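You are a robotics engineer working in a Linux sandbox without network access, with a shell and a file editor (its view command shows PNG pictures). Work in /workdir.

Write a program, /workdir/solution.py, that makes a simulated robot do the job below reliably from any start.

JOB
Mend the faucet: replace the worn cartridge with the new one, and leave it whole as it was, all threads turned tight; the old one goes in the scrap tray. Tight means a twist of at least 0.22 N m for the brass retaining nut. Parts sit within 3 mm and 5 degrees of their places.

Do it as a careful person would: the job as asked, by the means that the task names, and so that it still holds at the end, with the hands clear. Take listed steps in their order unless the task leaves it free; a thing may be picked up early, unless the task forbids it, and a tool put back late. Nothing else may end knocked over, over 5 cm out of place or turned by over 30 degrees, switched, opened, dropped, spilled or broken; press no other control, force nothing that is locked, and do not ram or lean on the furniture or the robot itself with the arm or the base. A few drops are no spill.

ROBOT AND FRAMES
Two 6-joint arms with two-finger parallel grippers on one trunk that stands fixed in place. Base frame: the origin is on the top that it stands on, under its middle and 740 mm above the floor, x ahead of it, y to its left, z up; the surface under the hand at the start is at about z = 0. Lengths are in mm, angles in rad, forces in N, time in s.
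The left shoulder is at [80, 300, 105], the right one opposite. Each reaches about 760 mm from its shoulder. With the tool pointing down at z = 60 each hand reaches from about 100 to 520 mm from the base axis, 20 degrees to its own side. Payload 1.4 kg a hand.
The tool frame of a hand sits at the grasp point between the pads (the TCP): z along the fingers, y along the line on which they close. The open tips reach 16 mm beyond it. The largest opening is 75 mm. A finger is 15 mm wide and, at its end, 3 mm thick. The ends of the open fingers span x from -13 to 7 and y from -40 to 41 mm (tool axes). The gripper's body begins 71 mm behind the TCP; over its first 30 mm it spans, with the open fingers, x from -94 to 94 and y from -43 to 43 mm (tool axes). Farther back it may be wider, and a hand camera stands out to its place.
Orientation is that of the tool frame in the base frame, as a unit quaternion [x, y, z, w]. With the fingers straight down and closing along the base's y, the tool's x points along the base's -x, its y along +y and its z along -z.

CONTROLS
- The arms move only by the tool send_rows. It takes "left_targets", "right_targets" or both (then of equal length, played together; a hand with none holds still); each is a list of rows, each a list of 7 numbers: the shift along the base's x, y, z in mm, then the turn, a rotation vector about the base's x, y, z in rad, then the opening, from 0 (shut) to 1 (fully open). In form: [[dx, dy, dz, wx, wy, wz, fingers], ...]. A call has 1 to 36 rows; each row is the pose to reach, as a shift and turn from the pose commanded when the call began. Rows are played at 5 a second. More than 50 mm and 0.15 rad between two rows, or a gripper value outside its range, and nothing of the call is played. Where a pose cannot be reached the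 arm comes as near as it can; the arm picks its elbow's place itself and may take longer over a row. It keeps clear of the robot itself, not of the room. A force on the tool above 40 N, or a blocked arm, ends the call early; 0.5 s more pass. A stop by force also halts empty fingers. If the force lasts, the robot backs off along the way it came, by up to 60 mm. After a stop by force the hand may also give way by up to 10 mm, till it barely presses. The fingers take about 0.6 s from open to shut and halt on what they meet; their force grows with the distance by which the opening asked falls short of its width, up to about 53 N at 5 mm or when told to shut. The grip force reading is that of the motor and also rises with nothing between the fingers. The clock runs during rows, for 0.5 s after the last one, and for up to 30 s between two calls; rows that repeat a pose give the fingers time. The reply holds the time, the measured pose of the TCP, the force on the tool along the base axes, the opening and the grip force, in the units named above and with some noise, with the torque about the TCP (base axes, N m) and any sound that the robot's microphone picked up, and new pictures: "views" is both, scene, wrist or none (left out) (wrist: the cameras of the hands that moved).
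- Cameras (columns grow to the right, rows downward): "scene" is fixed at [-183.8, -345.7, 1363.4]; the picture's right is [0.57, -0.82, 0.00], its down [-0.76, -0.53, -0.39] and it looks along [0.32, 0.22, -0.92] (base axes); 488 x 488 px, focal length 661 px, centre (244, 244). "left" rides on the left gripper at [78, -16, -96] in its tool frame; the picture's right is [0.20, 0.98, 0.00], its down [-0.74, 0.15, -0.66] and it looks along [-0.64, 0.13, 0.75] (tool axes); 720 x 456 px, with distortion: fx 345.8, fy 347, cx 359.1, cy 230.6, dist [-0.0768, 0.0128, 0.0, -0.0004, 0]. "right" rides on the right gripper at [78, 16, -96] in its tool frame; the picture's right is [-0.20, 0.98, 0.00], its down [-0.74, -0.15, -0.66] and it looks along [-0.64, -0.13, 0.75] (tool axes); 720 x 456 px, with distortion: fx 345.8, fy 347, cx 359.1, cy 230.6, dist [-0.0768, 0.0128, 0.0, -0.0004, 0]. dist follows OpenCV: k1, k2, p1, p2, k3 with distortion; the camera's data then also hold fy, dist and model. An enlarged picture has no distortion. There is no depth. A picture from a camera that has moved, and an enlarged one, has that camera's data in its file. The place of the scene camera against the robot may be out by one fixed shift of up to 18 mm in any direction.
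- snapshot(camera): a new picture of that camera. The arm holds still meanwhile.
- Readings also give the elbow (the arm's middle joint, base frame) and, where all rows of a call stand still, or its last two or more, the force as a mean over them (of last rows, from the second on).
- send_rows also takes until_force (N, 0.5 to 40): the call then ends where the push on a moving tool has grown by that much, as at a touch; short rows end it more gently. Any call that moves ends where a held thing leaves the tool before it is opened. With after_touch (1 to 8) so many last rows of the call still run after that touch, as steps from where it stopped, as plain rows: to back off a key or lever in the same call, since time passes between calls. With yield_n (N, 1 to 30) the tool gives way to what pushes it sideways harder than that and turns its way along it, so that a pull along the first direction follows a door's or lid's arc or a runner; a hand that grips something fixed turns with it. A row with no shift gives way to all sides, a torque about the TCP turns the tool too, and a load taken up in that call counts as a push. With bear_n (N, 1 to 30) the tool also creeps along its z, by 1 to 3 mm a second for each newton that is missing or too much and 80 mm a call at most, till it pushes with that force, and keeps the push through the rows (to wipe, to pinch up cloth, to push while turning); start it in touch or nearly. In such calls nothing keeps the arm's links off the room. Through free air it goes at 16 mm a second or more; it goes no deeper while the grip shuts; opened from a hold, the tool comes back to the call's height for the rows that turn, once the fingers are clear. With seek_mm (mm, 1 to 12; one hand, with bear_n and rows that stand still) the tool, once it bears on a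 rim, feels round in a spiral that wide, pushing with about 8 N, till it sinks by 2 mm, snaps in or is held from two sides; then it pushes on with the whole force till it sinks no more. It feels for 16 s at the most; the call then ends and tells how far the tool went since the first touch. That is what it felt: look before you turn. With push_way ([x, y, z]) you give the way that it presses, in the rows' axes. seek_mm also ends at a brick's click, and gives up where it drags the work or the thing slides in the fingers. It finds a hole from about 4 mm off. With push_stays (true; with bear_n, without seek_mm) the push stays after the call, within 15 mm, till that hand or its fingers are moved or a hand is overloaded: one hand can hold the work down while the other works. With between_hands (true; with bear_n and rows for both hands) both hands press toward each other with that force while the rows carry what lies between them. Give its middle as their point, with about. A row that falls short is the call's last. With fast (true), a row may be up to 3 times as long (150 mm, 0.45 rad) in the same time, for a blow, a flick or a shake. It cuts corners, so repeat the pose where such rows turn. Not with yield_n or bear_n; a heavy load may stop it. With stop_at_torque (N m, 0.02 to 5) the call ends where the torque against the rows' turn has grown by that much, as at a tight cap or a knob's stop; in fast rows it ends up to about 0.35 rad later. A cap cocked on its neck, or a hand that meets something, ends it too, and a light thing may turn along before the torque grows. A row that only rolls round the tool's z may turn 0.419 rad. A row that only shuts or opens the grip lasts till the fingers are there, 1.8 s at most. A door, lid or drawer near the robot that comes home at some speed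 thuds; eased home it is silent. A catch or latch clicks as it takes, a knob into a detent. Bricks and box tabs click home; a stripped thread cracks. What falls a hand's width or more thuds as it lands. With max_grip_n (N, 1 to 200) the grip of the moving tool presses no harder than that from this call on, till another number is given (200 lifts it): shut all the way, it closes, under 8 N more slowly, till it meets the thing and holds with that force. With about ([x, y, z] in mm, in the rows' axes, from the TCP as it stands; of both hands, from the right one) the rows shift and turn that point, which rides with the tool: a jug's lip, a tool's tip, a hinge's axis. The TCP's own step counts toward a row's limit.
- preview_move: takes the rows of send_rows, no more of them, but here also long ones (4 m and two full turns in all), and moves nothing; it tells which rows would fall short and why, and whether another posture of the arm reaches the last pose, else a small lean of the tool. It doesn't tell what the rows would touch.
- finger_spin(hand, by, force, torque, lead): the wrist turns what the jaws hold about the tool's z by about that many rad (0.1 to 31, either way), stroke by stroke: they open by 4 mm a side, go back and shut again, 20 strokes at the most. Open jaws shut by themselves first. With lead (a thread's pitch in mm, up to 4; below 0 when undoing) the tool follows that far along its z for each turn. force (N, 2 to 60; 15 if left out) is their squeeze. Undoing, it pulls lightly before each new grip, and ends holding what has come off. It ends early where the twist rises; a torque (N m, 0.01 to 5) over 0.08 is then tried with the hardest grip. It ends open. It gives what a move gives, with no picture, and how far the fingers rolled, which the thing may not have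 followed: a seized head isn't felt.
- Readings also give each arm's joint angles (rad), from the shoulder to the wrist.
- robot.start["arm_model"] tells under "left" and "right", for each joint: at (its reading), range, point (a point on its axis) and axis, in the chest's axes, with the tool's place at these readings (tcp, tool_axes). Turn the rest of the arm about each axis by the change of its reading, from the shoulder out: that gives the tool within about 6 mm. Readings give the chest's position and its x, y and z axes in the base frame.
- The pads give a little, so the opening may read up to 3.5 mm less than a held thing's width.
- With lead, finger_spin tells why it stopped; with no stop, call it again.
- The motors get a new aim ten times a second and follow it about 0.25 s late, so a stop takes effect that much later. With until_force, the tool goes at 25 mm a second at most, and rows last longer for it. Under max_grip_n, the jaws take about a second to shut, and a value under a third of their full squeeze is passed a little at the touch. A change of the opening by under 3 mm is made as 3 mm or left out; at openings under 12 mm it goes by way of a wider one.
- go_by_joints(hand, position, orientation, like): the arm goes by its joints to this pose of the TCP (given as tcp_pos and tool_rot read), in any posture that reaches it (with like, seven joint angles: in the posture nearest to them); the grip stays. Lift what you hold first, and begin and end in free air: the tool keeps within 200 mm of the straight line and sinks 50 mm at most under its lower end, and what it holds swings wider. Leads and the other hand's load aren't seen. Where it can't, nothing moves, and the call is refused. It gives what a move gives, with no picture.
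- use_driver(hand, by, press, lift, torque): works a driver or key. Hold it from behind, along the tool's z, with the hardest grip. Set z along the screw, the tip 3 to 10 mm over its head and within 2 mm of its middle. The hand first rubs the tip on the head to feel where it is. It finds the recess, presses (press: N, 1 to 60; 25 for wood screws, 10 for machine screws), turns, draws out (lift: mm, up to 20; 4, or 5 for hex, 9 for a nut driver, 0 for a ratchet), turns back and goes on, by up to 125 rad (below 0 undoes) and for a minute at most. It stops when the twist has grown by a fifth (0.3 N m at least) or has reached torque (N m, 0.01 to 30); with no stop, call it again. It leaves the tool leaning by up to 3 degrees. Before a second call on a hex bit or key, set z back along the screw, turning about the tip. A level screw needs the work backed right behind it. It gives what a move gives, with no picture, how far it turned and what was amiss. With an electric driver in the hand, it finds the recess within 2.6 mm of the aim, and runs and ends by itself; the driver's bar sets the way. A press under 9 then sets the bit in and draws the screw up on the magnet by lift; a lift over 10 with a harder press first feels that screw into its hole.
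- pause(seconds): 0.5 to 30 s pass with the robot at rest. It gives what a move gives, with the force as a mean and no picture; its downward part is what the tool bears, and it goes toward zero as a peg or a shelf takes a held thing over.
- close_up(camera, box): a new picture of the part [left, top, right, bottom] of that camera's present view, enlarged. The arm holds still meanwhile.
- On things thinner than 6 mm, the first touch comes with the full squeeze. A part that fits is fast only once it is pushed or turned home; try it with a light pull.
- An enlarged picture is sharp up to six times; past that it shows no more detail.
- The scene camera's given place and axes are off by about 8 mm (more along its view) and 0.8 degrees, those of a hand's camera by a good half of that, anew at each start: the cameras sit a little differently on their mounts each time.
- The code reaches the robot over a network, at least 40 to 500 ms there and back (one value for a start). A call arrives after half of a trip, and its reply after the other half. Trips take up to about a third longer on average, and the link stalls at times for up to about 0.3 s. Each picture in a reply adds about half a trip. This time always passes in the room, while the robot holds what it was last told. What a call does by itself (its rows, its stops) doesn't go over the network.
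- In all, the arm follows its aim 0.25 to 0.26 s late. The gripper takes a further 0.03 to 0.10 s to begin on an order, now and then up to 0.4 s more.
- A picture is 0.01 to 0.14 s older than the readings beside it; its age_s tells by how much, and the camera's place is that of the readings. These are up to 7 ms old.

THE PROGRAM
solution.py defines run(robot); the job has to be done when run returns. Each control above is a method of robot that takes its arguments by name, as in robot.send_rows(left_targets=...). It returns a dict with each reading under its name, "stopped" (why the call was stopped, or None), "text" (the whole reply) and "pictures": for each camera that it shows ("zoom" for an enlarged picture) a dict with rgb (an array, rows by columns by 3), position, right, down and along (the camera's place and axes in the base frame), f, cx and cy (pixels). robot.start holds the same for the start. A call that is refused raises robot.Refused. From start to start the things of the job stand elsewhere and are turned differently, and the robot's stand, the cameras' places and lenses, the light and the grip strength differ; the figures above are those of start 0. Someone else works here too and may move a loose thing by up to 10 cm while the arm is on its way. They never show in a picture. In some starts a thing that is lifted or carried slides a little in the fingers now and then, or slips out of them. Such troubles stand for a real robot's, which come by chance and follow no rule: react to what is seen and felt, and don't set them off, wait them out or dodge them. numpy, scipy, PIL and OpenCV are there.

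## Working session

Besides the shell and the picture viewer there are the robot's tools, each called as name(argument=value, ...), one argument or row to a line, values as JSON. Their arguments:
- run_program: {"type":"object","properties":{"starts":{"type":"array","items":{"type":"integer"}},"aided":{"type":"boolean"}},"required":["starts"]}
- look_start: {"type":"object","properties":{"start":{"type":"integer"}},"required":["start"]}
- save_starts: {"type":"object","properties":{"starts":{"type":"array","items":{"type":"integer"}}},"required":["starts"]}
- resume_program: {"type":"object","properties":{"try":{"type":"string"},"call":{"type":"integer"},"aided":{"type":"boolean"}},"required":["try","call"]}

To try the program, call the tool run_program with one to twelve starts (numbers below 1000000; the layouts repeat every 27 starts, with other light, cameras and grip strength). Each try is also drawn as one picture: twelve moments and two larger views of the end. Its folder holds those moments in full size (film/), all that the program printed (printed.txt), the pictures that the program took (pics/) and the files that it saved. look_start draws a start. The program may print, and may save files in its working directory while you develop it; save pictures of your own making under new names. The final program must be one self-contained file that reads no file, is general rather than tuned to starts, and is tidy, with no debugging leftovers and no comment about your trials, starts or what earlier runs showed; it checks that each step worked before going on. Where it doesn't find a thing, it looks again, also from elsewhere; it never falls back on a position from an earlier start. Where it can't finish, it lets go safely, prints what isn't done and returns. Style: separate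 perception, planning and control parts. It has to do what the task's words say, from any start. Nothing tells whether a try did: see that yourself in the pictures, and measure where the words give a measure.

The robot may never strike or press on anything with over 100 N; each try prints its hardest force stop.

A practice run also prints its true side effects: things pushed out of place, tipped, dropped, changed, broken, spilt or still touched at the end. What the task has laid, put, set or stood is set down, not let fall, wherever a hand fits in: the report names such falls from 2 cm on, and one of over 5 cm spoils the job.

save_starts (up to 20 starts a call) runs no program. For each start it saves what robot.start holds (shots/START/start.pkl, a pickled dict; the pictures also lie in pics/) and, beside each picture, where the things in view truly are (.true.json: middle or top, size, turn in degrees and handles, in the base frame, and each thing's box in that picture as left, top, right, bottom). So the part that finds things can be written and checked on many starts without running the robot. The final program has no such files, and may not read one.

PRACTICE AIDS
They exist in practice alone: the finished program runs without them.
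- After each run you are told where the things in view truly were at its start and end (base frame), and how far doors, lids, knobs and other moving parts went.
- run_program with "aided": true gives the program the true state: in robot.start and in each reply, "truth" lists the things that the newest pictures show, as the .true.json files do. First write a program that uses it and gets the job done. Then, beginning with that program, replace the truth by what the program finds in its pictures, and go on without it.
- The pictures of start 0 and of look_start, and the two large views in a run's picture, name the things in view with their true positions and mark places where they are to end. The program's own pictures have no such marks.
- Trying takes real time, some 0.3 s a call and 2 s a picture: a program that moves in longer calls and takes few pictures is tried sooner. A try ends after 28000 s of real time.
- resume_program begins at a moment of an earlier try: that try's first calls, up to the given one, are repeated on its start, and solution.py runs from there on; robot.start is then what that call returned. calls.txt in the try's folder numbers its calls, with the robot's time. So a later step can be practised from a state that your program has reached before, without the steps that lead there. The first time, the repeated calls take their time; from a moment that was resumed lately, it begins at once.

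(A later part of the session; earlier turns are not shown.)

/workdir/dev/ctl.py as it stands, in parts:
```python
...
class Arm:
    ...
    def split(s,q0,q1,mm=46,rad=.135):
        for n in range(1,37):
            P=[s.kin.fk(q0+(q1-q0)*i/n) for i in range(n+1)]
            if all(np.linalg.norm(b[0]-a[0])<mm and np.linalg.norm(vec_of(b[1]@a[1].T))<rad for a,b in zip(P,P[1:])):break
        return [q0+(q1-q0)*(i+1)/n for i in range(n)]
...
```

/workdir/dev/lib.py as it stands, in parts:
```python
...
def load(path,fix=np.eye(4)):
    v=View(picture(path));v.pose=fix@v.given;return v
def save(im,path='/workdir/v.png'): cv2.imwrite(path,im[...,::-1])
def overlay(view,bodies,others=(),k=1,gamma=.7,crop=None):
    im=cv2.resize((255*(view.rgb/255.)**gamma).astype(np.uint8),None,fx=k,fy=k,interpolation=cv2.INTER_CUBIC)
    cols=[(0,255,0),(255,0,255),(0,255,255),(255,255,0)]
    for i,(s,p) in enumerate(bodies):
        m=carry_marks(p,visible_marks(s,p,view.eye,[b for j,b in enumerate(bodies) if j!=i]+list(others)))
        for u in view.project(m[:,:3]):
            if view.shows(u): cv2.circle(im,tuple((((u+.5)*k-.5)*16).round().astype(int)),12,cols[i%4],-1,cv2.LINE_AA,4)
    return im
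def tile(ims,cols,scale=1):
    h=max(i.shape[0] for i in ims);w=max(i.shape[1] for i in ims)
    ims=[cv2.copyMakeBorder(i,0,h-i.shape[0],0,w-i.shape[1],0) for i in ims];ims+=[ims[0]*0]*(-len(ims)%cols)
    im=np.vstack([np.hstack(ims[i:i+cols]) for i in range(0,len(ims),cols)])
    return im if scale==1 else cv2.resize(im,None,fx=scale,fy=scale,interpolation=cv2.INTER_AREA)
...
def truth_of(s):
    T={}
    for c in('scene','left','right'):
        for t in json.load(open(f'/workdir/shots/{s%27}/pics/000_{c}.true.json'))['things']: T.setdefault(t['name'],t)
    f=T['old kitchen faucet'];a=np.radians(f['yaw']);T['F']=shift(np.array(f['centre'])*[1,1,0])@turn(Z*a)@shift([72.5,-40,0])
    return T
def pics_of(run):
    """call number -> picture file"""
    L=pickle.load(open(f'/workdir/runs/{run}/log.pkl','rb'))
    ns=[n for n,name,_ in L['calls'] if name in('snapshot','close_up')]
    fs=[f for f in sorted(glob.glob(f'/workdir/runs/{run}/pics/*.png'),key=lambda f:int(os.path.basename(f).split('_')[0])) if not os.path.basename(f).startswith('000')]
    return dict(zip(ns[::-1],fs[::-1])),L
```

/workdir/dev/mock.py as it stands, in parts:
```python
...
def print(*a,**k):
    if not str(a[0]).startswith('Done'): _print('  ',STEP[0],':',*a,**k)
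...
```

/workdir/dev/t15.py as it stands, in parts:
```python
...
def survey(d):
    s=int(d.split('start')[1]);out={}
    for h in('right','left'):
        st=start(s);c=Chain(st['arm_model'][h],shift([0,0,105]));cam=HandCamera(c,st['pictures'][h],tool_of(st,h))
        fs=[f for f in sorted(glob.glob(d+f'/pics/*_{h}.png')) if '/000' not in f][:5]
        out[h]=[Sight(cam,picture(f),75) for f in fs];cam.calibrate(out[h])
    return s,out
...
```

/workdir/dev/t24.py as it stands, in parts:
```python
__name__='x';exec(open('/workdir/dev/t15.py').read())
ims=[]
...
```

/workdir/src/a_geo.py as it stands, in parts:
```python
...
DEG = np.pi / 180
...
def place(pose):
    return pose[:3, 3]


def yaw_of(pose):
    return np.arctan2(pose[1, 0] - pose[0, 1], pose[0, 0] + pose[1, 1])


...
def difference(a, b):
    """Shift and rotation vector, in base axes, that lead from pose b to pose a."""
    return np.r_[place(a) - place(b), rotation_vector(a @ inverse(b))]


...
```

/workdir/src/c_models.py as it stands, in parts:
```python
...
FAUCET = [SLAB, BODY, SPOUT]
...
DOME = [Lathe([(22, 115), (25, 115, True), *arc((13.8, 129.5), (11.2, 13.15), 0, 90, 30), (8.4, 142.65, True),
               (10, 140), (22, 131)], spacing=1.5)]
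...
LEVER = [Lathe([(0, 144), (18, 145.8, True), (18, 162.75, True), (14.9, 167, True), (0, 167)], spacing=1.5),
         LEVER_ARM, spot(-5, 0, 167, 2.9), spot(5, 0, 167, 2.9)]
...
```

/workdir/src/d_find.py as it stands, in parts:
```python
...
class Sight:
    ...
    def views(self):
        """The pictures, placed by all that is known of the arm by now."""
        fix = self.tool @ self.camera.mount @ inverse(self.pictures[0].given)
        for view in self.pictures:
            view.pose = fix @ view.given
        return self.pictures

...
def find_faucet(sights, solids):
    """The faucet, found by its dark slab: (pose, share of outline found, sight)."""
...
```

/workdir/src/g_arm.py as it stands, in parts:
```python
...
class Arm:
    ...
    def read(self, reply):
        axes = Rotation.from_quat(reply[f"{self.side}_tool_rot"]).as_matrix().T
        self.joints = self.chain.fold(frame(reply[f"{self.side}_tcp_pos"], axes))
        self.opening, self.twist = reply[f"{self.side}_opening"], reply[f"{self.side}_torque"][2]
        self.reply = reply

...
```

```bash
cd /workdir; cat dev/dbg.py dev/lib.py dev/tr.sh dev/lg.sh dev/t15.py; cat dev/mocks.sh; wc -l dev/mock.py
```

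```text
# ---- development logging -------------------------------------------------
import pickle, json, os, time, builtins, traceback
D = dict(n=0, t=0.0, truth=None, fits=[], calls=[], job=None)
LOGF = open("log.txt", "w")
CFG = json.load(open("/workdir/dev/cfg.json"))
def fmt(v, n=1): return "[" + " ".join(f"{x:.{n}f}" for x in np.ravel(v)) + "]"
def print(*a): LOGF.write(f"{D['n']} t={D['t']:.0f} " + " ".join(map(str, a)) + "\n"); LOGF.flush()
def dfmt(a, b): return fmt(difference(a, b) * [1, 1, 1, 57.3, 57.3, 57.3])
class Spy:
    def __init__(s, r): s.r, s.start, s.Refused = r, r.start, r.Refused
    def __getattr__(s, name):
        def call(**k):
            r = getattr(s.r, name)(**k); D["n"] += 1; D["t"] = r.get("t", D["t"])
            if r.get("truth"): D["truth"] = r["truth"]
            for p in r.get("pictures", {}).values(): p["n"] = D["n"]
            odd = [l for l in r["text"].split("\n") if not l.startswith(("left_", "right_", "chest", "t:")) and "joints allow" not in l]
            if odd and name not in ("snapshot", "close_up"): print("    !", name, " | ".join(odd)[:300])
            D["calls"].append((D["n"], name, {a: b for a, b in r.items() if a not in ("pictures", "text")}))
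            return r
        return call
def wrapm(cls, name, after):
    f = getattr(cls, name)
    def g(s, *a, **k):
        out = f(s, *a, **k); after(s, out, *a, **k); return out
    setattr(cls, name, g)
wrapm(View, "__init__", lambda s, o, p: setattr(s, "n", p.get("n", 0)))
def sname(solids):
    return "+".join(n for n in ("FAUCET", "CARTRIDGE", "NUT", "DOME", "LEVER") if globals()[n][0] in solids)
def after_locate(s, out, solids, guesses, reach, depth, spread, others=(), tries=3):
    D["last"] = out
    D["fits"].append(dict(solids=sname(solids), guesses=guesses, reach=reach, depth=depth, spread=spread, others=[(sname(a), b) for a, b in others],
                          views=[(v.n, v.pose) for v in s.views], tool=s.tool, opening=s.opening, out=out, truth=D["truth"], side=int(s.camera.chain.base[1] > 0)))
    if D["job"].hands and len(D["job"].hands[0].world.parts) and reach != 12:
        m = shift(Z * 130 if SLAB in solids else middle_of(solids))
        print("      fit", sname(solids), "r%d" % reach, "%.2f" % out[1], dfmt(out[0] @ m, guesses[len(guesses) // 2 if reach == 36 else 0] @ m))
wrapm(Sight, "locate", after_locate)
TN = {"lever": "faucet lever", "dome": "chrome dome", "nut": "brass retaining nut"}
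def truth(part):
    T = {t["name"]: t for t in D["truth"] or []}; t = T.get(TN.get(part.name, part.name))
    return t and f"T {t['centre']} yaw {t['yaw']} tilt {t['tilt']} z {t['foot_top_z']}"
wrapm(World, "see", lambda s, o, part, sight: print("    see", part.name, o, fmt(part.middle), "tilt %.0f" % (tilt_of(part.pose) / DEG), truth(part) or ""))
wrapm(World, "gauge", lambda s, o, part, sight: print("    gauge", part.name, "lift %.1f yaw %.1f" % (o[0], o[1] / DEG), truth(part) or ""))
wrapm(Arm, "settle", lambda s, o, pose: print("    settle", dfmt(s.pose, s.chain.within_reach(pose, s.pivot)), "sag", fmt(s.sag * 1e3)))
wrapm(Arm, "slide", lambda s, o, pose, step=6, push=0: print("    slide z=%.1f" % pose[2, 3], "push", push, dfmt(s.pose, s.chain.within_reach(pose, s.pivot)), "f", fmt(s.reply[s.side + "_ft_force"], 0)))
wrapm(Arm, "travel", lambda s, o, pose: print("    travel", s.side, fmt(place(pose), 0), dfmt(s.pose, s.chain.within_reach(pose, s.pivot))))
wrapm(Arm, "shut", lambda s, o, w: print("    shut", w, s.opening, s.reply[s.side + "_gripper_force"]))
wrapm(Arm, "roll", lambda s, o, a: print("    roll %.3f" % a, "twist", s.twist, "j6 %.3f" % s.joints[5]))
wrapm(Handler, "stroke", lambda s, o, part, *a, **k: print("    stroke", o, "lift %.1f" % part.lift, "twist", s.arm.twist, "open", s.arm.opening, dfmt(s.arm.pose, turning_pose(part, a[1]))))
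wrapm(Handler, "press_home", lambda s, o, part: print("    pressed f", fmt(s.arm.reply[s.arm.side + "_ft_force"], 0), "lift", fmt((inverse(s.world.faucet.pose) @ part.pose @ shift(Z * 140))[:3, 3] - Z * 140)))
wrapm(Handler, "meet_faucet", lambda s, o: print("  offsets", fmt(s.arm.chain.offsets / DEG), fmt(place(s.world.faucet.steady))))
def before(cls, name, text):
    f = getattr(cls, name)
    def g(s, *a, **k):
        print(" ", name, text(s, *a, **k)); return f(s, *a, **k)
    setattr(cls, name, g)
before(Handler, "hover", lambda s, part, grip: f"{s.arm.side} {part.name} lean {grip.cost / DEG:.0f}")
before(Handler, "take", lambda s, part, grip: part.name)
before(Handler, "set_down", lambda s, part, goal: f"{part.name} {fmt(place(goal @ inverse(part.rest)), 0)}")
before(Handler, "line_up", lambda s, part, yaw, lift, tol, nudge: f"{part.name} {lift} nudge {fmt(nudge)}")
before(Handler, "search", lambda s, part: part.name)
ARMF = ("aim", "aim_known", "sag", "fingers", "held_width", "pivot", "retired")
def dump_state(job, index):
    w = job.world
    if not w or not w.new.carrier: return
    who = [w.faucet, w.table, *job.arms]
    S = dict(index=index, arms=[dict({k: getattr(a, k) for k in ARMF}, offsets=a.chain.offsets, cam={k: v for k, v in vars(a.camera).items() if k != "chain"}) for a in job.arms],
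             faucet={k: v for k, v in vars(w.faucet).items() if k != "chains"}, taken=w.table.taken, tray=w.tray, parts=[(who.index(p.carrier), p.local) for p in w.parts],
             start={k: v for k, v in D["start"].items() if k in ("arm_model", "chest position", "chest axes")})
    pickle.dump(S, open(f"state_{D['n']}.pkl", "wb"))
def load_state(robot, S):
    reply = robot.start; robot.start = dict(pickle.load(open("/workdir/shots/0/start.pkl", "rb")), **S["start"]); D["start"] = robot.start
    job = Job(robot); job.world = w = World.__new__(World)
    for a, s in zip(job.arms, S["arms"]):
        a.chain.offsets = s.pop("offsets"); vars(a.camera).update(s.pop("cam")); vars(a).update(s); a.read(robot.pause(seconds=0.5))
    w.faucet = Faucet([a.chain for a in job.arms], HOME); vars(w.faucet).update(S["faucet"]); w.table, w.tray = Table(S["taken"]), S["tray"]
    who = [w.faucet, w.table, *job.arms]
    w.parts = w.lever, w.dome, w.nut, w.worn, w.new = [K(n, who[i], l) for K, n, (i, l) in zip((Lever, Dome, Nut, Cartridge, Cartridge), ("lever", "dome", "nut", "worn cartridge", "new cartridge"), S["parts"])]
    job.hands = [Handler(a, w) for a in job.arms]
    return job
_run, _Job = run, Job
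def run(robot):
    global Job
    robot = Spy(robot); D["start"] = robot.start; t0 = time.time(); first = 0
    if "arm_model" in robot.start and robot.start.get("t", 0) < 1: job = _Job(robot)
    else:
        S = pickle.load(open(CFG["state"], "rb")); D["n"] = int(CFG["state"].split("_")[-1][:-4]); job = load_state(robot, S); first = S["index"]
    D["job"] = job; steps = job.steps()[first:CFG.get("last", 99)]; job.steps = lambda: list(steps); att = job.attempt; done = []
    def attempt(step):
        dump_state(job, first + len(done)); att(step); done.append(1)
    job.attempt = attempt; Job = lambda robot: job
    try: _run(robot)
    except Exception: print(traceback.format_exc())
    if len(done) < len(steps):
        with suppress(Exception):
            robot.snapshot(camera="scene"); robot.close_up(camera="scene", box=[150, 150, 488, 488])
    pickle.dump({k: D[k] for k in ("fits", "calls")}, open("log.pkl", "wb"))
    L = open("log.txt").read()
    builtins.print(f"{len(done)}/{len(steps)} troubles {L.count('Trouble:')} t={D['t']:.0f} real {time.time() - t0:.0f}")
import glob,json,pickle,time,os
for _f in sorted(glob.glob('/workdir/src/[a-h]_*.py')): exec(compile(open(_f).read(),_f,'exec'))
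from PIL import Image
np.set_printoptions(precision=2,suppress=True,linewidth=200)
def picture(path):
    d=json.load(open(path.replace('.png','.json')));d['rgb']=np.array(Image.open(path).convert('RGB'));return d
def load(path,fix=np.eye(4)):
    v=View(picture(path));v.pose=fix@v.given;return v
def save(im,path='/workdir/v.png'): cv2.imwrite(path,im[...,::-1])
def overlay(view,bodies,others=(),k=1,gamma=.7,crop=None):
    im=cv2.resize((255*(view.rgb/255.)**gamma).astype(np.uint8),None,fx=k,fy=k,interpolation=cv2.INTER_CUBIC)
    cols=[(0,255,0),(255,0,255),(0,255,255),(255,255,0)]
    for i,(s,p) in enumerate(bodies):
        m=carry_marks(p,visible_marks(s,p,view.eye,[b for j,b in enumerate(bodies) if j!=i]+list(others)))
        for u in view.project(m[:,:3]):
            if view.shows(u): cv2.circle(im,tuple((((u+.5)*k-.5)*16).round().astype(int)),12,cols[i%4],-1,cv2.LINE_AA,4)
    return im
def tile(ims,cols,scale=1):
    h=max(i.shape[0] for i in ims);w=max(i.shape[1] for i in ims)
    ims=[cv2.copyMakeBorder(i,0,h-i.shape[0],0,w-i.shape[1],0) for i in ims];ims+=[ims[0]*0]*(-len(ims)%cols)
    im=np.vstack([np.hstack(ims[i:i+cols]) for i in range(0,len(ims),cols)])
    return im if scale==1 else cv2.resize(im,None,fx=scale,fy=scale,interpolation=cv2.INTER_AREA)
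def start(s): return pickle.load(open(f'/workdir/shots/{s}/start.pkl','rb'))
def tool_of(r,h):
    T=shift(r[h+'_tcp_pos']);T[:3,:3]=Rotation.from_quat(r[h+'_tool_rot']).as_matrix();return T
def truth_of(s):
    T={}
    for c in('scene','left','right'):
        for t in json.load(open(f'/workdir/shots/{s%27}/pics/000_{c}.true.json'))['things']: T.setdefault(t['name'],t)
    f=T['old kitchen faucet'];a=np.radians(f['yaw']);T['F']=shift(np.array(f['centre'])*[1,1,0])@turn(Z*a)@shift([72.5,-40,0])
    return T
def pics_of(run):
    """call number -> picture file"""
    L=pickle.load(open(f'/workdir/runs/{run}/log.pkl','rb'))
    ns=[n for n,name,_ in L['calls'] if name in('snapshot','close_up')]
    fs=[f for f in sorted(glob.glob(f'/workdir/runs/{run}/pics/*.png'),key=lambda f:int(os.path.basename(f).split('_')[0])) if not os.path.basename(f).startswith('000')]
    return dict(zip(ns[::-1],fs[::-1])),L
#!/bin/bash
for d in runs/$1_start*; do echo "== $d"; grep -a "Trouble\|thud\|Stopped\|Error\|False\|left the\|out of reach\|crack" $d/log.txt | grep -v "stroke False" | cut -c1-${2:-170}; done
#!/bin/bash
# run first last [width]
awk -v a=$2 -v b=$3 '$1>=a && $1<=b' runs/$1/log.txt | grep -av "${5:-  fit }" | sed 's/  */ /g; s/; the commanded pose is now the measured one//' | cut -c1-${4:-150}
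exec(open('/workdir/dev/lib.py').read())
def survey(d):
    s=int(d.split('start')[1]);out={}
    for h in('right','left'):
        st=start(s);c=Chain(st['arm_model'][h],shift([0,0,105]));cam=HandCamera(c,st['pictures'][h],tool_of(st,h))
        fs=[f for f in sorted(glob.glob(d+f'/pics/*_{h}.png')) if '/000' not in f][:5]
        out[h]=[Sight(cam,picture(f),75) for f in fs];cam.calibrate(out[h])
    return s,out
def show(im): return np.ascontiguousarray(np.nan_to_num(im).clip(0,255).astype(np.uint8).swapaxes(0,1)[::-1,::-1])
import warnings;warnings.simplefilter('ignore')
if __name__=='__main__':
  ims=[]
  for d in sorted(glob.glob('runs/023_*')):
    s,S=survey(d)
    M=np.array([np.dstack([g.from_above(g.pictures[0].rgb[...,k],0) for k in range(3)]) for g in S['right']+S['left']])
    im=cv2.resize(show(np.nanmedian(M,0)),None,fx=1.5,fy=1.5);cv2.putText(im,str(s),(5,20),0,.7,(255,255,0));ims.append(im)
  save(tile(ims,3))
cd /workdir;(python3 dev/mock.py $(seq 0 13) > /tmp/m1.txt 2>&1 &  python3 dev/mock.py $(seq 14 26) > /tmp/m2.txt 2>&1; wait); cat /tmp/m1.txt /tmp/m2.txt | sed 's/np.float64//' | grep -v Stopped | uniq | cut -c1-160
113 dev/mock.py
```

```bash
cd /workdir; ls runs | tail -12; echo; bash dev/lg.sh 029_start27 0 400 150 xxxx | head -90
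```

```text
027_start4
028_start0
029_start27
029_start28
029_start30
029_start32
029_start34
029_start36
029_start41
029_start45
029_start48
029_start53

1 t=2 slide z=170.0 push 0 [1.2 -1.1 -1.0 0.0 0.0 -0.1] f [2 0 0]
4 t=9 travel right [180 -508 225] [-0.6 -0.8 -0.7 -0.3 0.2 -0.1]
6 t=11 travel right [268 -420 225] [1.9 -1.9 -2.1 0.6 0.2 0.3]
8 t=13 travel right [300 -300 225] [-2.0 -0.4 -0.3 0.0 0.0 0.7]
10 t=16 travel right [268 -180 225] [-2.6 0.3 -0.4 0.2 0.8 0.4]
12 t=18 travel right [180 -92 225] [-1.6 -0.8 1.8 0.4 0.0 -0.1]
14 t=21 travel right [271 -415 215] [-0.4 -1.4 -3.0 0.3 0.2 -0.1]
15 t=23 slide z=170.0 push 0 [0.0 -1.0 -1.8 0.1 0.5 0.1] f [3 0 1]
18 t=30 travel left [180 508 225] [-0.7 -2.2 -1.0 -0.4 0.0 -0.0]
20 t=32 travel left [268 420 225] [1.5 1.1 -1.0 -0.2 -0.2 -0.0]
22 t=35 travel left [300 300 225] [1.4 2.4 0.3 0.0 -0.3 0.2]
24 t=37 travel left [268 180 225] [-0.4 0.2 -1.6 0.0 0.2 0.4]
26 t=39 travel left [180 92 225] [2.7 -1.9 -0.6 -0.4 0.1 0.0]
28 t=43 travel left [271 415 215] [-3.1 -1.3 -1.3 -0.6 0.7 0.2]
29 t=50 travel left [188 -145 222] [0.6 -0.3 0.6 -0.2 -0.2 -0.1]
30 t=50 fit FAUCET+CARTRIDGE+DOME+LEVER r36 0.43 [4.8 -17.8 5.9 3.1 -1.9 -8.3]
31 t=54 travel left [177 -159 222] [-1.4 0.7 -0.5 0.2 -0.0 -0.2]
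32 t=54 fit FAUCET+CARTRIDGE+DOME+LEVER r36 0.43 [7.9 -14.2 2.1 -0.7 -2.1 -5.8]
33 t=60 travel left [205 -151 222] [-0.4 0.3 -0.9 0.5 0.2 0.2]
34 t=60 fit FAUCET+CARTRIDGE+DOME+LEVER r36 0.27 [8.1 -16.3 -6.3 -1.5 1.2 -5.3]
34 t=60 Trouble: the faucet is not to be seen from close by.
37 t=65 slide z=170.0 push 0 [0.8 -0.8 -1.9 0.2 0.4 -0.0] f [-2 -0 -2]
38 t=70 travel right [180 -508 225] [-0.6 1.5 0.5 0.0 -0.0 -0.0]
40 t=72 travel right [268 -420 225] [1.3 -0.7 -1.1 0.5 0.1 0.8]
42 t=75 travel right [300 -300 225] [-0.4 0.0 -1.1 -0.0 -0.3 0.0]
44 t=77 travel right [268 -180 225] [-2.6 1.6 -1.6 0.1 0.4 0.7]
46 t=78 ! send_rows right hand out of reach, approached as far as the arm can: row 1 (row 1: the arm would meet the other arm; short by 8.0 mm and 0.0
46 t=78 Trouble: a pose is out of reach.
47 t=79 ! send_rows the left wrist leant on something, up to 4 N
50 t=82 ! send_rows the left wrist leant on something, up to 4 N
51 t=85 ! send_rows the left wrist leant on something, up to 4 N
51 t=85 slide z=170.0 push 0 [0.1 1.0 0.1 -0.2 -0.1 0.6] f [-2 -0 -1]
54 t=92 travel right [180 -508 225] [-0.4 0.3 -0.1 -0.1 0.3 -0.2]
56 t=95 travel right [268 -420 225] [1.5 -0.6 -1.7 0.8 0.2 0.6]
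58 t=97 travel right [300 -300 225] [0.4 1.1 0.9 0.2 0.1 0.3]
60 t=99 travel right [268 -180 225] [-2.6 0.0 -0.0 -0.3 -0.2 1.0]
62 t=101 ! send_rows right hand out of reach, approached as far as the arm can: row 1 (row 1: the arm would meet the other arm; short by 8.0 mm and 0.
62 t=101 Trouble: a pose is out of reach.
63 t=102 ! send_rows the left wrist leant on something, up to 5 N
64 t=102 ! send_rows the left wrist leant on something, up to 5 N
65 t=104 ! send_rows the left wrist leant on something, up to 5 N
66 t=104 ! send_rows the left wrist leant on something, up to 5 N
66 t=104 Stopped: a pose is out of reach. Not done: survey the table, stand the new cartridge up, take the lever off, take the dome off, unscrew the n
67 t=106 ! send_rows the left wrist leant on something, up to 5 N
68 t=107 ! send_rows left hand out of reach, approached as far as the arm can: row 1 (row 1: the arm would meet the other arm; short by 35.0 mm and 0.
```

```bash
cd /workdir; cat dev/mock.py; cat dev/show.py dev/calls.py; python3 -c "
exec(open('/workdir/dev/lib.py').read())
for t in json.load(open('/workdir/shots/0/pics/000_scene.true.json'))['things']: print({k:t[k] for k in t if k in('name','centre','size','yaw')})
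"
```

```text
import sys
exec(open('/workdir/dev/lib.py').read())
class Refused(Exception): pass
class Mock:
    Refused=Refused
    def __init__(s,n,seed=0):
        s.start=start(n);s.T=T=truth_of(n);s.F=F=T['F'];s.rng=rng=np.random.default_rng(n+seed*100);s.t=0;s.calls=0;s.pics=0;s.mingap=(1e9,'')
        s.c={h:Chain(s.start['arm_model'][h],shift([0,0,105])) for h in('left','right')}
        s.cmd={h:tool_of(s.start,h) for h in s.c};s.q={h:s.c[h].fold(s.cmd[h]) for h in s.c};s.open={h:75. for h in s.c};s.held={h:None for h in s.c};s.tw=0
        s.mount={h:inverse(s.cmd[h])@View(s.start['pictures'][h]).given for h in s.c}
        c=T['new cartridge'];a=rng.uniform(0,6.28)
        C=shift(c['centre'])@turn(Z*a)@turn(Y*c['tilt']*DEG)@shift(-Z*116.5)
        s.P=dict(lever=F.copy(),dome=F.copy(),nut=F@turn(Z*rng.uniform(0,6)),worn=F.copy(),new=C);s.spin=rng.uniform(0,6.28)
        s.K=dict(lever=Lever,dome=Dome,nut=Nut,worn=Cartridge,new=Cartridge);s.turns=4.;s.snapped={'lever','dome','worn'}
        t=T['scrap tray'];s.tray=shift(np.array(t['centre'])*[1,1,0])@turn(Z*t['yaw']*DEG)
    def taken(s):
        m=np.zeros(GRID.shape[:2],bool)
        def rect(p,a,b): m[np.all(np.abs(carry(inverse(p),GRID)[...,:2])<(a/2+10,b/2+10),-1)]=True
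        rect(s.tray,110,150);rect(s.F@shift([-70,40,0]),260,200);rect(s.P['new']@shift(Z*116)*np.array([[0,0,0,1]]*4)+np.diag([1,1,1,0]),80,80)
        for k,a,b in(('spare part board',90,90),('leaflet',420,193)):
            if k in s.T: rect(shift(s.T[k]['centre'])@turn(Z*s.T[k]['yaw']*DEG),a,b)
        m|=(GRID[...,1]>490)|(GRID[...,1]<-550)|(GRID[...,0]<100)
        return m
    def reply(s,stopped=None,text=''):
        r=dict(t=s.t,stopped=stopped,text=text,pictures={})
        for h,c in s.c.items():
            p=c.unfold(s.q[h])[2];r[h+'_tcp_pos']=place(p);r[h+'_tool_rot']=Rotation.from_matrix(p[:3,:3]).as_quat();r[h+'_opening']=s.open[h];r[h+'_torque']=[0,0,s.tw];r[h+'_joint angles']=[0]*7;r[h+'_ft_force']=[0]*3;r[h+'_gripper_force']=0
        return r
    def tool(s,h): return s.c[h].unfold(s.q[h])[2]
    def go_by_joints(s,hand,position,orientation,like):
        s.cmd[hand]=frame(position,Rotation.from_quat(orientation).as_matrix().T);s.q[hand]=s.c[hand].fold(s.cmd[hand]);s.calls+=1;s.t+=1;return s.reply()
    def send_rows(s,views,fast=False,stop_at_torque=None,**k):
        (key,rows),=k.items();h=key.split('_')[0];c=s.c[h];o=s.cmd[h];s.calls+=1;s.t+=.9;text='';assert len(rows)<=36;prev=o
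        for row in rows:
            s.t+=.2;s.cmd[h]=p=moved(o,np.array(row[:6]));d=difference(p,prev);prev=p
            assert np.linalg.norm(d[:3])<=50*(1+2*fast) and np.linalg.norm(d[3:])<=.15*(1+2*fast),d
            a=c.fold(p)+np.array([0,-1,-2.5,0,0,0])*1e-3;assert np.isfinite(a).all()
            old=s.tool(h);s.q[h]=np.clip(s.q[h],a-Arm.FRICTION-300*Arm.FRICTION_PER_MM,a+Arm.FRICTION+300*Arm.FRICTION_PER_MM);tool=s.tool(h);s.tw=0
            if row[6]>0 and s.held[h]:
                n=s.held[h][0];s.held[h]=None
                if n=='nut' and s.turns<=0 and np.linalg.norm(place(inverse(s.F)@s.P[n]))<9: s.P[n]=raised(s.F@turn(Z*yaw_of(inverse(s.F)@s.P[n])),6)
            if row[6]>0: s.open[h]=row[6]*75
            elif not s.held[h]:
                s.open[h]=0;s.t+=.6
                for n in s.P:
                    x=carry(inverse(s.P[n])@tool,PAD);K=s.K[n]
                    if np.hypot(*x[:2])<5 and (K.tips+2<x[2]<K.tips+12 or(K is Cartridge and 95<x[2]<107)):
                        s.held[h]=(n,inverse(tool)@s.P[n]);s.open[h]=K.width if x[2]>110 else 32.6
                        if n=='nut':
                            e=wrap(facing_of(tool)-yaw_of(s.P[n])-np.pi/6,np.pi/3)
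                            if abs(e)>.2: print('   nut gripped off flats',e);s.open[h]=36
                        break
            if s.held[h]:
                n,g=s.held[h];K=s.K[n];new=tool@g;L=inverse(s.F)@new;L0=inverse(s.F)@s.P[n];dz=0;stop=False;da=wrap(yaw_of(L)-yaw_of(L0));cut=0
                on=np.hypot(*carry(L0,Z*125)[:2])<8 and L[2,3]<K.gates[0]-7
                if on:
                    lift=carry(L,Z*125)[2]-125
                    if n=='nut':
                        if s.turns>0 or(lift<6.5 and da<-.05):
                            s.turns=max(s.turns-da/2/np.pi,0);dz=6-1.5*s.turns-lift if s.turns>0 else 0
                            if s.turns>4.0001: cut=(s.turns-4)*2*np.pi;s.turns=4.
                        else: dz=max(6-lift,0)
                    else:
                        if n=='new':
                            s.spin+=da
                            if n not in s.snapped and abs(wrap(s.spin))<6*DEG and lift<3: s.snapped.add(n)
                            if n in s.snapped and wrap(s.spin)>4*DEG: cut=4*DEG-wrap(s.spin);s.spin=4*DEG
                        elif lift<-20 and n not in s.snapped: s.snapped.add(n);text='heard: snap'
                        if lift>6: s.snapped.discard(n)
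                        dz=max((0 if n in s.snapped else K.landing)-lift,0)
                else:
                    low=min(carry(new,[[0,0,-K.rest[2,3]],[0,0,110] if K is Cartridge else [0,0,150]])[:,2]-[0 if tilt_of(new)<.5 else 17,17 if K is Cartridge else -99]) if n!='lever' else carry(new,[0,-18,144])[2]
                    dz=max((4 if np.linalg.norm(place(new)[:2]-place(s.tray)[:2])<80 else 0)-low,0)
                if dz or cut:
                    if on: tool=s.F@raised(turn(Z*(yaw_of(L)+cut)),lift+dz)@inverse(g) if np.isfinite(c.fold(s.F@raised(turn(Z*(yaw_of(L)+cut)),lift+dz)@inverse(g))).all() else tool
                    else: tool=raised(tool,dz)
                    s.q[h]=c.fold(tool);s.tw=8*cut
                s.P[n]=tool@g
                if stop_at_torque and abs(s.tw)>stop_at_torque: s.cmd[h]=tool;return s.reply('the torque grew')
            obs=[([NOZZLE]+FAUCET,s.F),([POLE],HOME)]+[(s.K[n].solids,s.P[n]) for n in s.P]
            g=clearance(s.tool(h),obs)
            if g<s.mingap[0]: s.mingap=(round(g,1),STEP[0])
        return s.reply(text=text)
    def snapshot(s,camera):
        s.pics+=1;s.t+=.6;p=s.tool(camera)@s.mount[camera];d=dict(s.start['pictures'][camera]);d.update(position=place(p),right=p[:3,0],down=p[:3,1],along=p[:3,2]);return dict(pictures={camera:d})
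    def close_up(s,camera,box): return dict(pictures=dict(zoom=s.snapshot(camera)['pictures'][camera]))
STEP=['']
def fake_locate(self,solids,guesses,reach,depth,spread,others=(),tries=3):
    if SLAB in solids: return M.F,.8
    g=guesses[0];mid=middle_of(solids)
    d,n=min((np.linalg.norm(carry(M.P[n],mid)-carry(g,mid)),n) for n in M.P if M.K[n].solids is solids)
    if d>reach+depth+8: return g,.1
    p=M.P[n]
    if n=='nut': e=yaw_of(inverse(p)@g);p=p@turn(Z*(e-wrap(e,np.pi/3)))
    elif n!='lever': p=p@turn(Z*yaw_of(inverse(p)@g))
    return p,.8
Sight.locate=fake_locate;HandCamera.calibrate=lambda *a:None
find_faucet=lambda sights,solids:(M.F,.8,sights[4]);find_tray=lambda sights:M.tray;clutter=lambda s:M.taken();find_cartridge=lambda s:(M.P['new'],.8,None)
_att=Job.attempt
def att(self,step):
    STEP[0]=[n for n,_ in self.steps()][att.i];att.i+=1;return _att(self,step)
Job.attempt=att
_print=print
def print(*a,**k):
    if not str(a[0]).startswith('Done'): _print('  ',STEP[0],':',*a,**k)
_take=Handler.take
def take(self,part,grip):
    G.append(f"{self.arm.side[0]}{part.name[0]}{round(grip.cost/DEG)}/{round(self.arm.joints[5]/DEG)}");return _take(self,part,grip)
Handler.take=take
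if __name__=='__main__':
  for n in map(int,sys.argv[1:]):
    M=Mock(n);att.i=0;G=[];t=time.time();run(M)
    _print(n,'%.0fs'%(time.time()-t),'t=%.0f'%M.t,M.calls,M.pics,M.mingap,'turns %.1f spin %.0f'%(M.turns,wrap(M.spin)/DEG),len(M.snapped),' '.join(G),flush=True)
import sys;exec(open('/workdir/dev/lib.py').read())
P,L=pics_of(sys.argv[1]);ims=[]
for n in sys.argv[4:]:
    im=np.array(Image.open(P[int(n)]).convert('RGB'));im=cv2.resize(im,None,fx=min(720/im.shape[1],456/im.shape[0]),fy=min(720/im.shape[1],456/im.shape[0]));cv2.putText(im,n,(5,30),0,1,(0,255,0),2);ims.append(im)
save(tile(ims,int(sys.argv[2]),float(sys.argv[3])))
import sys;exec(open('/workdir/dev/lib.py').read())
P,L=pics_of(sys.argv[1]);h=sys.argv[2]
for n,name,r in L['calls']:
    if int(sys.argv[3])<=n<=int(sys.argv[4]):
        if h+'_tcp_pos' in r: print(n,name,r['t'],r[h+'_tcp_pos'],r[h+'_opening'],r[h+'_gripper_force'],r[h+'_ft_force'],r[h+'_torque'],r[h+'_joint angles'][-1],r['stopped'])
        else: print(n,name,os.path.basename(P[n]),[(t['name'],t['centre'],t['yaw'],t['tilt']) for t in r.get('truth',[]) if len(sys.argv)>5 and sys.argv[5] in t['name']])
{'name': 'old kitchen faucet', 'centre': [222.0, -81.0, 64.0], 'size': [245.0, 180.0, 127.0], 'yaw': -83.0}
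{'name': 'new cartridge', 'centre': [321.0, -406.0, 38.0], 'size': [34.0, 34.0, 79.0], 'yaw': -43.0}
{'name': 'chrome dome', 'centre': [191.0, -158.0, 129.0], 'size': [50.0, 50.0, 28.0], 'yaw': -83.0}
{'name': 'faucet lever', 'centre': [158.0, -162.0, 155.0], 'size': [36.0, 103.0, 23.0], 'yaw': -83.0}
{'name': 'faucet scrap', 'size': [104.0, 144.0], 'yaw': -125.0}
{'name': 'scrap tray', 'centre': [295.0, 271.0, 15.0], 'size': [110.0, 150.0, 30.0], 'yaw': -125.0}
{'name': 'spare part board', 'centre': [281.0, -294.0, 8.0], 'size': [90.0, 90.0, 15.0], 'yaw': -99.0}
{'name': 'leaflet', 'centre': [551.0, 87.0, 133.0], 'size': [420.0, 193.0, 265.0], 'yaw': -89.0}
{'name': 'work light cord', 'centre': [819.0, -386.0, 52.0]}
```

```bash
cd /workdir; cat > dev/t30.py <<'E'
import sys
__name__='x'
exec(open('/workdir/dev/t15.py').read())
run=sys.argv[1]
s,S=survey('runs/'+run); 
sights=S['right']+S['left']
T=truth_of(s)
print('true',place(T['F']),yaw_of(T['F'])/DEG)
pose,share,sight=find_faucet(sights,FAUCET+DOME+LEVER)
print(place(pose),yaw_of(pose)/DEG,share,sights.index(sight))
for h in S: print(h, difference(S[h][0].camera.mount,S[h][0].camera.given)*[1,1,1,57,57,57])
P,L=pics_of(run)
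ims=[overlay(sight.views[0],[(FAUCET+DOME+LEVER,pose)])]
for f in L['fits']:
    if f['reach']==36 and len(ims)<4:
        v=load(P[f['views'][0][0]]);v.pose=f['views'][0][1]
        ims.append(overlay(v,[(FAUCET+DOME+LEVER,f['out'][0]),(FAUCET,f['guesses'][2])]))
save(tile(ims,2))
E
sed -i 's/st=start(s);c=Chain/st=start(s%27);c=Chain/' dev/t15.py; ls shots | tr '\n' ' '; ls runs/029_start27 runs/029_start27/pics | head -40
```

```text
0 1 10 11 12 13 14 15 16 17 18 19 2 20 21 22 23 24 25 26 3 4 5 6 7 8 9 runs/029_start27:
calls.txt
film
film.png
log.pkl
log.txt
pics
printed.txt
solution.py

runs/029_start27/pics:
000_left.json
000_left.png
000_right.json
000_right.png
000_scene.json
000_scene.png
006_right.json
006_right.png
008_right.json
008_right.png
010_right.json
010_right.png
013_right.json
013_right.png
015_right.json
015_right.png
023_left.json
023_left.png
025_left.json
025_left.png
027_left.json
027_left.png
030_left.json
030_left.png
032_left.json
032_left.png
037_left.json
037_left.png
039_left.json
```

save_starts(
  starts=[27,28,30,32,34,36,41,45,48,53],
)

```text
shots/27: start.pkl, pics/000_scene.true.json, pics/000_right.true.json, pics/000_left.true.json
shots/28: start.pkl, pics/000_scene.true.json, pics/000_right.true.json, pics/000_left.true.json
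shots/30: start.pkl, pics/000_scene.true.json, pics/000_right.true.json, pics/000_left.true.json
shots/32: start.pkl, pics/000_scene.true.json, pics/000_right.true.json, pics/000_left.true.json
shots/34: start.pkl, pics/000_scene.true.json, pics/000_right.true.json, pics/000_left.true.json
shots/36: start.pkl, pics/000_scene.true.json, pics/000_right.true.json, pics/000_left.true.json
shots/41: start.pkl, pics/000_scene.true.json, pics/000_right.true.json, pics/000_left.true.json
shots/45: start.pkl, pics/000_scene.true.json, pics/000_right.true.json, pics/000_left.true.json
shots/48: start.pkl, pics/000_scene.true.json, pics/000_right.true.json, pics/000_left.true.json
shots/53: start.pkl, pics/000_scene.true.json, pics/000_right.true.json, pics/000_left.true.json
```

```bash
cd /workdir; sed -i 's/st=start(s%27);c=Chain/st=start(s if os.path.exists(f"shots\/{s}") else s%27);c=Chain/' dev/t15.py; rm -f v.png; time python3 dev/t30.py 029_start27
```

```text
true [ 191.13 -157.83    0.  ] -83.0
[ 186.47 -153.79    2.63] -82.385209319058 0.8065799311414827 3
right [ 8.33 -1.86 -6.59  0.    0.1  -0.52]
left [ 0.39  1.42  3.93 -0.01 -0.01  0.32]
real	0m4.209s
user	0m4.545s
sys	0m0.351s
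```

View /workdir/v.png

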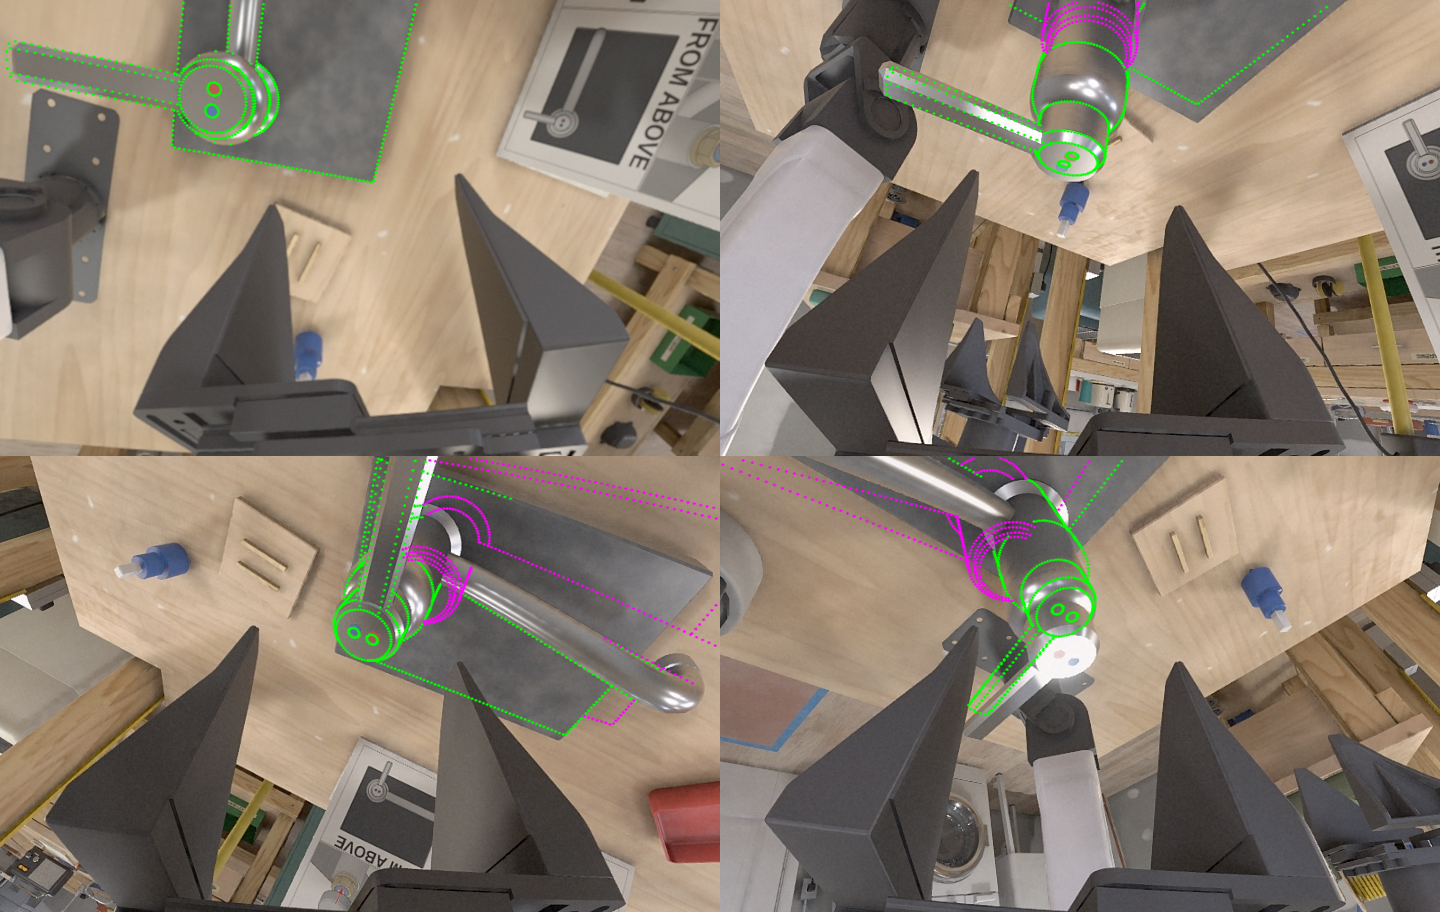

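```bash
cd /workdir; grep -a "offsets\|r36" runs/029_*/log.txt | sed 's/runs.029_start//; s/log.txt://; s/  */ /g; s/FAUCET+CARTRIDGE+DOME+LEVER//' | cut -c1-110
```

```text
27/30 t=50 fit  r36 0.43 [4.8 -17.8 5.9 3.1 -1.9 -8.3]
27/32 t=54 fit  r36 0.43 [7.9 -14.2 2.1 -0.7 -2.1 -5.8]
27/34 t=60 fit  r36 0.27 [8.1 -16.3 -6.3 -1.5 1.2 -5.3]
28/30 t=47 fit  r36 0.82 [3.5 -0.0 1.7 -0.7 0.0 -0.0]
28/32 t=51 fit  r36 0.83 [1.8 -1.7 1.6 -0.3 0.4 -0.0]
28/32 t=51 offsets [0.0 1.1 -0.2 -0.6 -0.5 -0.3] [152.6 72.6 0.0]
28/35 t=62 fit  r36 0.74 [-20.4 22.1 7.4 4.5 1.9 -1.7]
28/37 t=66 fit  r36 0.74 [0.7 -2.5 2.0 -0.0 -0.1 -0.2]
28/37 t=66 offsets [-1.1 0.1 0.9 2.6 2.2 -2.1] [146.9 71.4 0.0]
30/30 t=44 fit  r36 0.58 [-2.4 -17.9 11.4 -2.9 -0.1 -3.9]
30/32 t=48 fit  r36 0.82 [0.7 -1.2 1.6 -1.9 0.7 0.2]
30/34 t=53 fit  r36 0.83 [-0.1 -0.7 0.8 -0.7 0.6 -0.2]
30/34 t=53 offsets [-0.4 0.5 1.1 1.9 2.4 0.8] [235.6 -112.6 0.0]
30/37 t=61 fit  r36 0.79 [-0.3 -0.6 2.4 0.3 -0.5 0.2]
30/39 t=65 fit  r36 0.82 [2.0 0.4 2.9 -0.1 -0.4 -0.1]
30/41 t=70 fit  r36 0.87 [-1.0 -0.8 0.8 0.1 -0.3 -0.2]
30/41 t=70 offsets [-1.1 1.5 -0.7 2.0 0.1 1.3] [237.5 -111.3 0.0]
32/30 t=54 fit  r36 0.79 [-5.9 -0.2 4.4 -1.1 0.2 0.3]
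32/32 t=58 fit  r36 0.86 [1.3 -0.8 1.6 -0.4 -0.4 0.5]
32/34 t=64 fit  r36 0.78 [1.5 2.0 0.3 0.1 0.1 -0.1]
32/34 t=64 offsets [0.1 0.8 -1.4 -1.4 2.0 -3.1] [252.1 -3.4 0.0]
32/37 t=74 fit  r36 0.85 [-15.2 -15.9 -1.9 -0.9 2.8 -0.6]
32/39 t=79 fit  r36 0.85 [1.7 0.0 1.2 0.0 0.3 0.2]
32/41 t=85 fit  r36 0.85 [0.1 1.8 -0.6 0.4 -0.2 -0.3]
32/41 t=85 offsets [0.7 0.8 -1.3 -1.8 1.8 0.1] [249.5 -6.5 0.0]
34/30 t=48 fit  r36 0.37 [-7.5 -28.1 8.8 -0.8 1.5 6.4]
34/32 t=52 fit  r36 0.40 [1.7 -30.5 -3.6 -2.6 0.3 4.8]
34/34 t=58 fit  r36 0.76 [-7.9 -22.9 17.6 -5.9 3.0 3.7]
34/34 t=58 offsets [0.6 0.2 1.7 2.9 3.0 -2.9] [203.3 -180.9 0.0]
34/37 t=67 fit  r36 0.76 [-0.9 1.4 0.8 0.6 0.2 0.1]
34/39 t=70 fit  r36 0.80 [1.7 -1.1 1.7 0.1 0.5 -0.2]
34/41 t=76 fit  r36 0.83 [1.7 0.9 0.4 0.0 -0.4 -0.3]
34/41 t=76 offsets [0.3 0.5 0.5 2.7 -0.0 -1.0] [202.8 -181.8 0.0]
36/30 t=58 fit  r36 0.77 [4.0 -3.9 9.1 -1.6 -1.3 -5.0]
36/32 t=62 fit  r36 0.79 [0.6 0.7 0.7 -0.4 -0.2 -0.1]
36/34 t=68 fit  r36 0.69 [-0.3 0.7 1.2 0.1 0.1 -0.1]
36/34 t=68 offsets [-0.5 0.7 0.4 0.6 0.2 1.7] [207.2 -203.6 0.0]
36/37 t=78 fit  r36 0.77 [1.0 -2.6 0.4 0.1 0.7 0.4]
36/39 t=82 fit  r36 0.66 [0.7 -0.2 2.1 -0.0 0.7 0.0]
36/41 t=88 fit  r36 0.82 [0.1 -0.5 0.4 0.0 -0.2 -0.2]
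36/41 t=88 offsets [-0.4 -0.0 -0.1 -1.4 0.3 2.2] [209.7 -203.5 0.0]
41/30 t=42 fit  r36 0.81 [-9.3 5.2 -0.1 -0.9 2.0 0.9]
41/32 t=46 fit  r36 0.78 [-0.4 0.1 1.0 -0.4 -0.1 0.1]
41/34 t=51 fit  r36 0.80 [-0.9 -0.1 0.0 0.2 0.4 -0.3]
41/34 t=51 offsets [0.5 0.4 -0.4 -0.4 2.1 -0.1] [243.7 12.5 0.0]
41/37 t=60 fit  r36 0.83 [-4.2 1.1 1.4 1.0 0.2 -0.0]
41/39 t=63 fit  r36 0.86 [1.1 -1.8 1.7 0.0 0.0 -0.1]
41/41 t=69 fit  r36 0.82 [1.4 1.4 -0.3 0.5 -0.4 -0.3]
41/41 t=69 offsets [0.4 1.1 -1.0 -0.5 0.8 -1.7] [244.9 11.6 0.0]
45/30 t=58 fit  r36 0.83 [9.0 3.3 2.5 0.1 0.1 -0.2]
45/32 t=63 fit  r36 0.80 [3.2 -0.9 1.9 0.1 0.5 -0.1]
45/32 t=63 offsets [0.2 1.4 -1.2 -3.7 0.3 -0.1] [153.7 56.7 0.0]
45/35 t=75 fit  r36 0.81 [-20.9 -7.6 2.0 -0.3 2.8 1.2]
45/37 t=79 fit  r36 0.78 [1.4 -0.4 1.8 0.0 0.3 0.2]
45/37 t=79 offsets [-0.9 0.9 -0.5 -1.5 2.6 -0.3] [153.0 55.7 0.0]
48/30 t=48 fit  r36 0.75 [7.7 -1.5 -2.9 0.2 2.1 0.8]
48/32 t=52 fit  r36 0.76 [1.6 -2.4 1.6 -0.2 0.0 0.3]
48/34 t=58 fit  r36 0.75 [1.4 2.3 0.5 0.4 0.1 -0.2]
48/34 t=58 offsets [1.1 -0.5 0.2 -0.9 1.2 -1.9] [258.7 20.2 0.0]
48/37 t=67 fit  r36 0.76 [2.3 0.5 -1.1 0.5 -0.3 -0.3]
48/39 t=71 fit  r36 0.85 [1.1 1.2 1.0 0.2 -0.1 -0.0]
48/41 t=77 fit  r36 0.82 [0.5 0.5 -1.5 0.4 -0.4 -0.3]
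48/41 t=77 offsets [-1.5 1.0 -0.2 2.4 -0.6 1.3] [258.1 19.8 0.0]
53/30 t=47 fit  r36 0.69 [-1.4 -11.1 15.8 -4.5 -1.4 1.7]
53/32 t=51 fit  r36 0.76 [-0.1 0.9 0.9 -0.8 -0.0 0.0]
53/34 t=57 fit  r36 0.75 [-0.4 -1.1 1.2 -0.3 -0.2 0.0]
53/34 t=57 offsets [-0.1 0.4 1.3 2.8 0.9 -0.3] [296.6 -142.1 0.0]
53/37 t=65 fit  r36 0.78 [-0.3 1.2 0.3 0.6 0.1 0.0]
53/39 t=69 fit  r36 0.75 [0.3 -1.9 1.1 -0.1 0.1 0.1]
53/41 t=74 fit  r36 0.79 [2.6 0.2 -0.4 0.2 -0.5 -0.2]
53/41 t=74 offsets [1.8 0.4 -0.4 1.5 4.1 -1.0] [297.8 -142.2 0.0]
```

```bash
cd /workdir; cat > dev/slips.py <<'E'
import sys,glob,pickle,re
import numpy as np
for d in sorted(glob.glob(f'/workdir/runs/{sys.argv[1]}_start*')):
    try: L=pickle.load(open(d+'/log.pkl','rb'))
    except Exception: continue
    lines=open(d+'/log.txt',errors='replace').read().split('\n')
    for i,l in enumerate(lines):
        if 'slipped' in l:
            n=int(l.split()[0]);ctx=[x for x in lines[:i] if ' take ' in x][-1]
            c=[r for m,_,r in L['calls'] if m<=n and 'left_tcp_pos' in r][-1]
            h='left' if 'left' in [x for x in lines[:i] if 'travel' in x][-1] else 'right'
            name=ctx.split('take ')[1].strip()
            tr=[(m,t['centre'],t['tilt']) for m,_,r in L['calls'] if m>n for t in r.get('truth') or [] if name in t['name']][:1]
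            print(d.split('_start')[1],'call',n,'t',c['t'],'take at',ctx.split()[1],name,'tcp',c[h+'_tcp_pos'],'->',tr, str(c['stopped'])[:60])
E
python3 dev/slips.py 029; grep -a -h "thud" runs/029_*/log.txt | cut -c1-220
```

```text
28 call 253 t 429.8 take at t=418 nut tcp [280.9, 519.5, 74.4] -> [(254, [275.0, 507.0, 11.0], 0)] stopped in row 9 (left hand): the held thing left the tool; 
30 call 51 t 91.0 take at t=76 new cartridge tcp [291.3, -448.4, 91.0] -> [(52, [235.0, -431.0, 18.0], 90)] stopped in row 19 (right hand): the held thing left the tool
30 call 83 t 134.0 take at t=124 dome tcp [234.8, -107.1, 175.8] -> [(84, [237.0, -115.0, 130.0], 0)] stopped in row 7 (right hand): the held thing left the tool;
36 call 52 t 113.9 take at t=94 new cartridge tcp [417.4, -352.3, 209.2] -> [(53, [443.0, -366.0, 18.0], 90)] stopped in row 5 (right hand): the held thing left the tool;
36 call 65 t 134.7 take at t=122 lever tcp [239.8, -432.0, 213.2] -> [(66, [287.0, -418.0, 11.0], 3)] stopped in row 9 (right hand): the held thing left the tool;
41 call 68 t 110.2 take at t=104 new cartridge tcp [222.6, -357.8, 49.1] -> [(69, [230.0, -374.0, 17.0], 90)] stopped in row 5 (right hand): the held thing left the tool;
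48 call 138 t 260.1 take at t=144 the dome off. tcp [99.8, 105.4, 90.2] -> [] stopped in row 23 (left hand): the held thing left the tool;
51 t=91     ! send_rows heard: thud | stopped in row 19 (right hand): the held thing left the tool; the commanded pose is now the measured one
65 t=135     ! send_rows heard: thud | stopped in row 9 (right hand): the held thing left the tool; the commanded pose is now the measured one
138 t=260     ! send_rows heard: thud | stopped in row 23 (left hand): the held thing left the tool; the commanded pose is now the measured one
```

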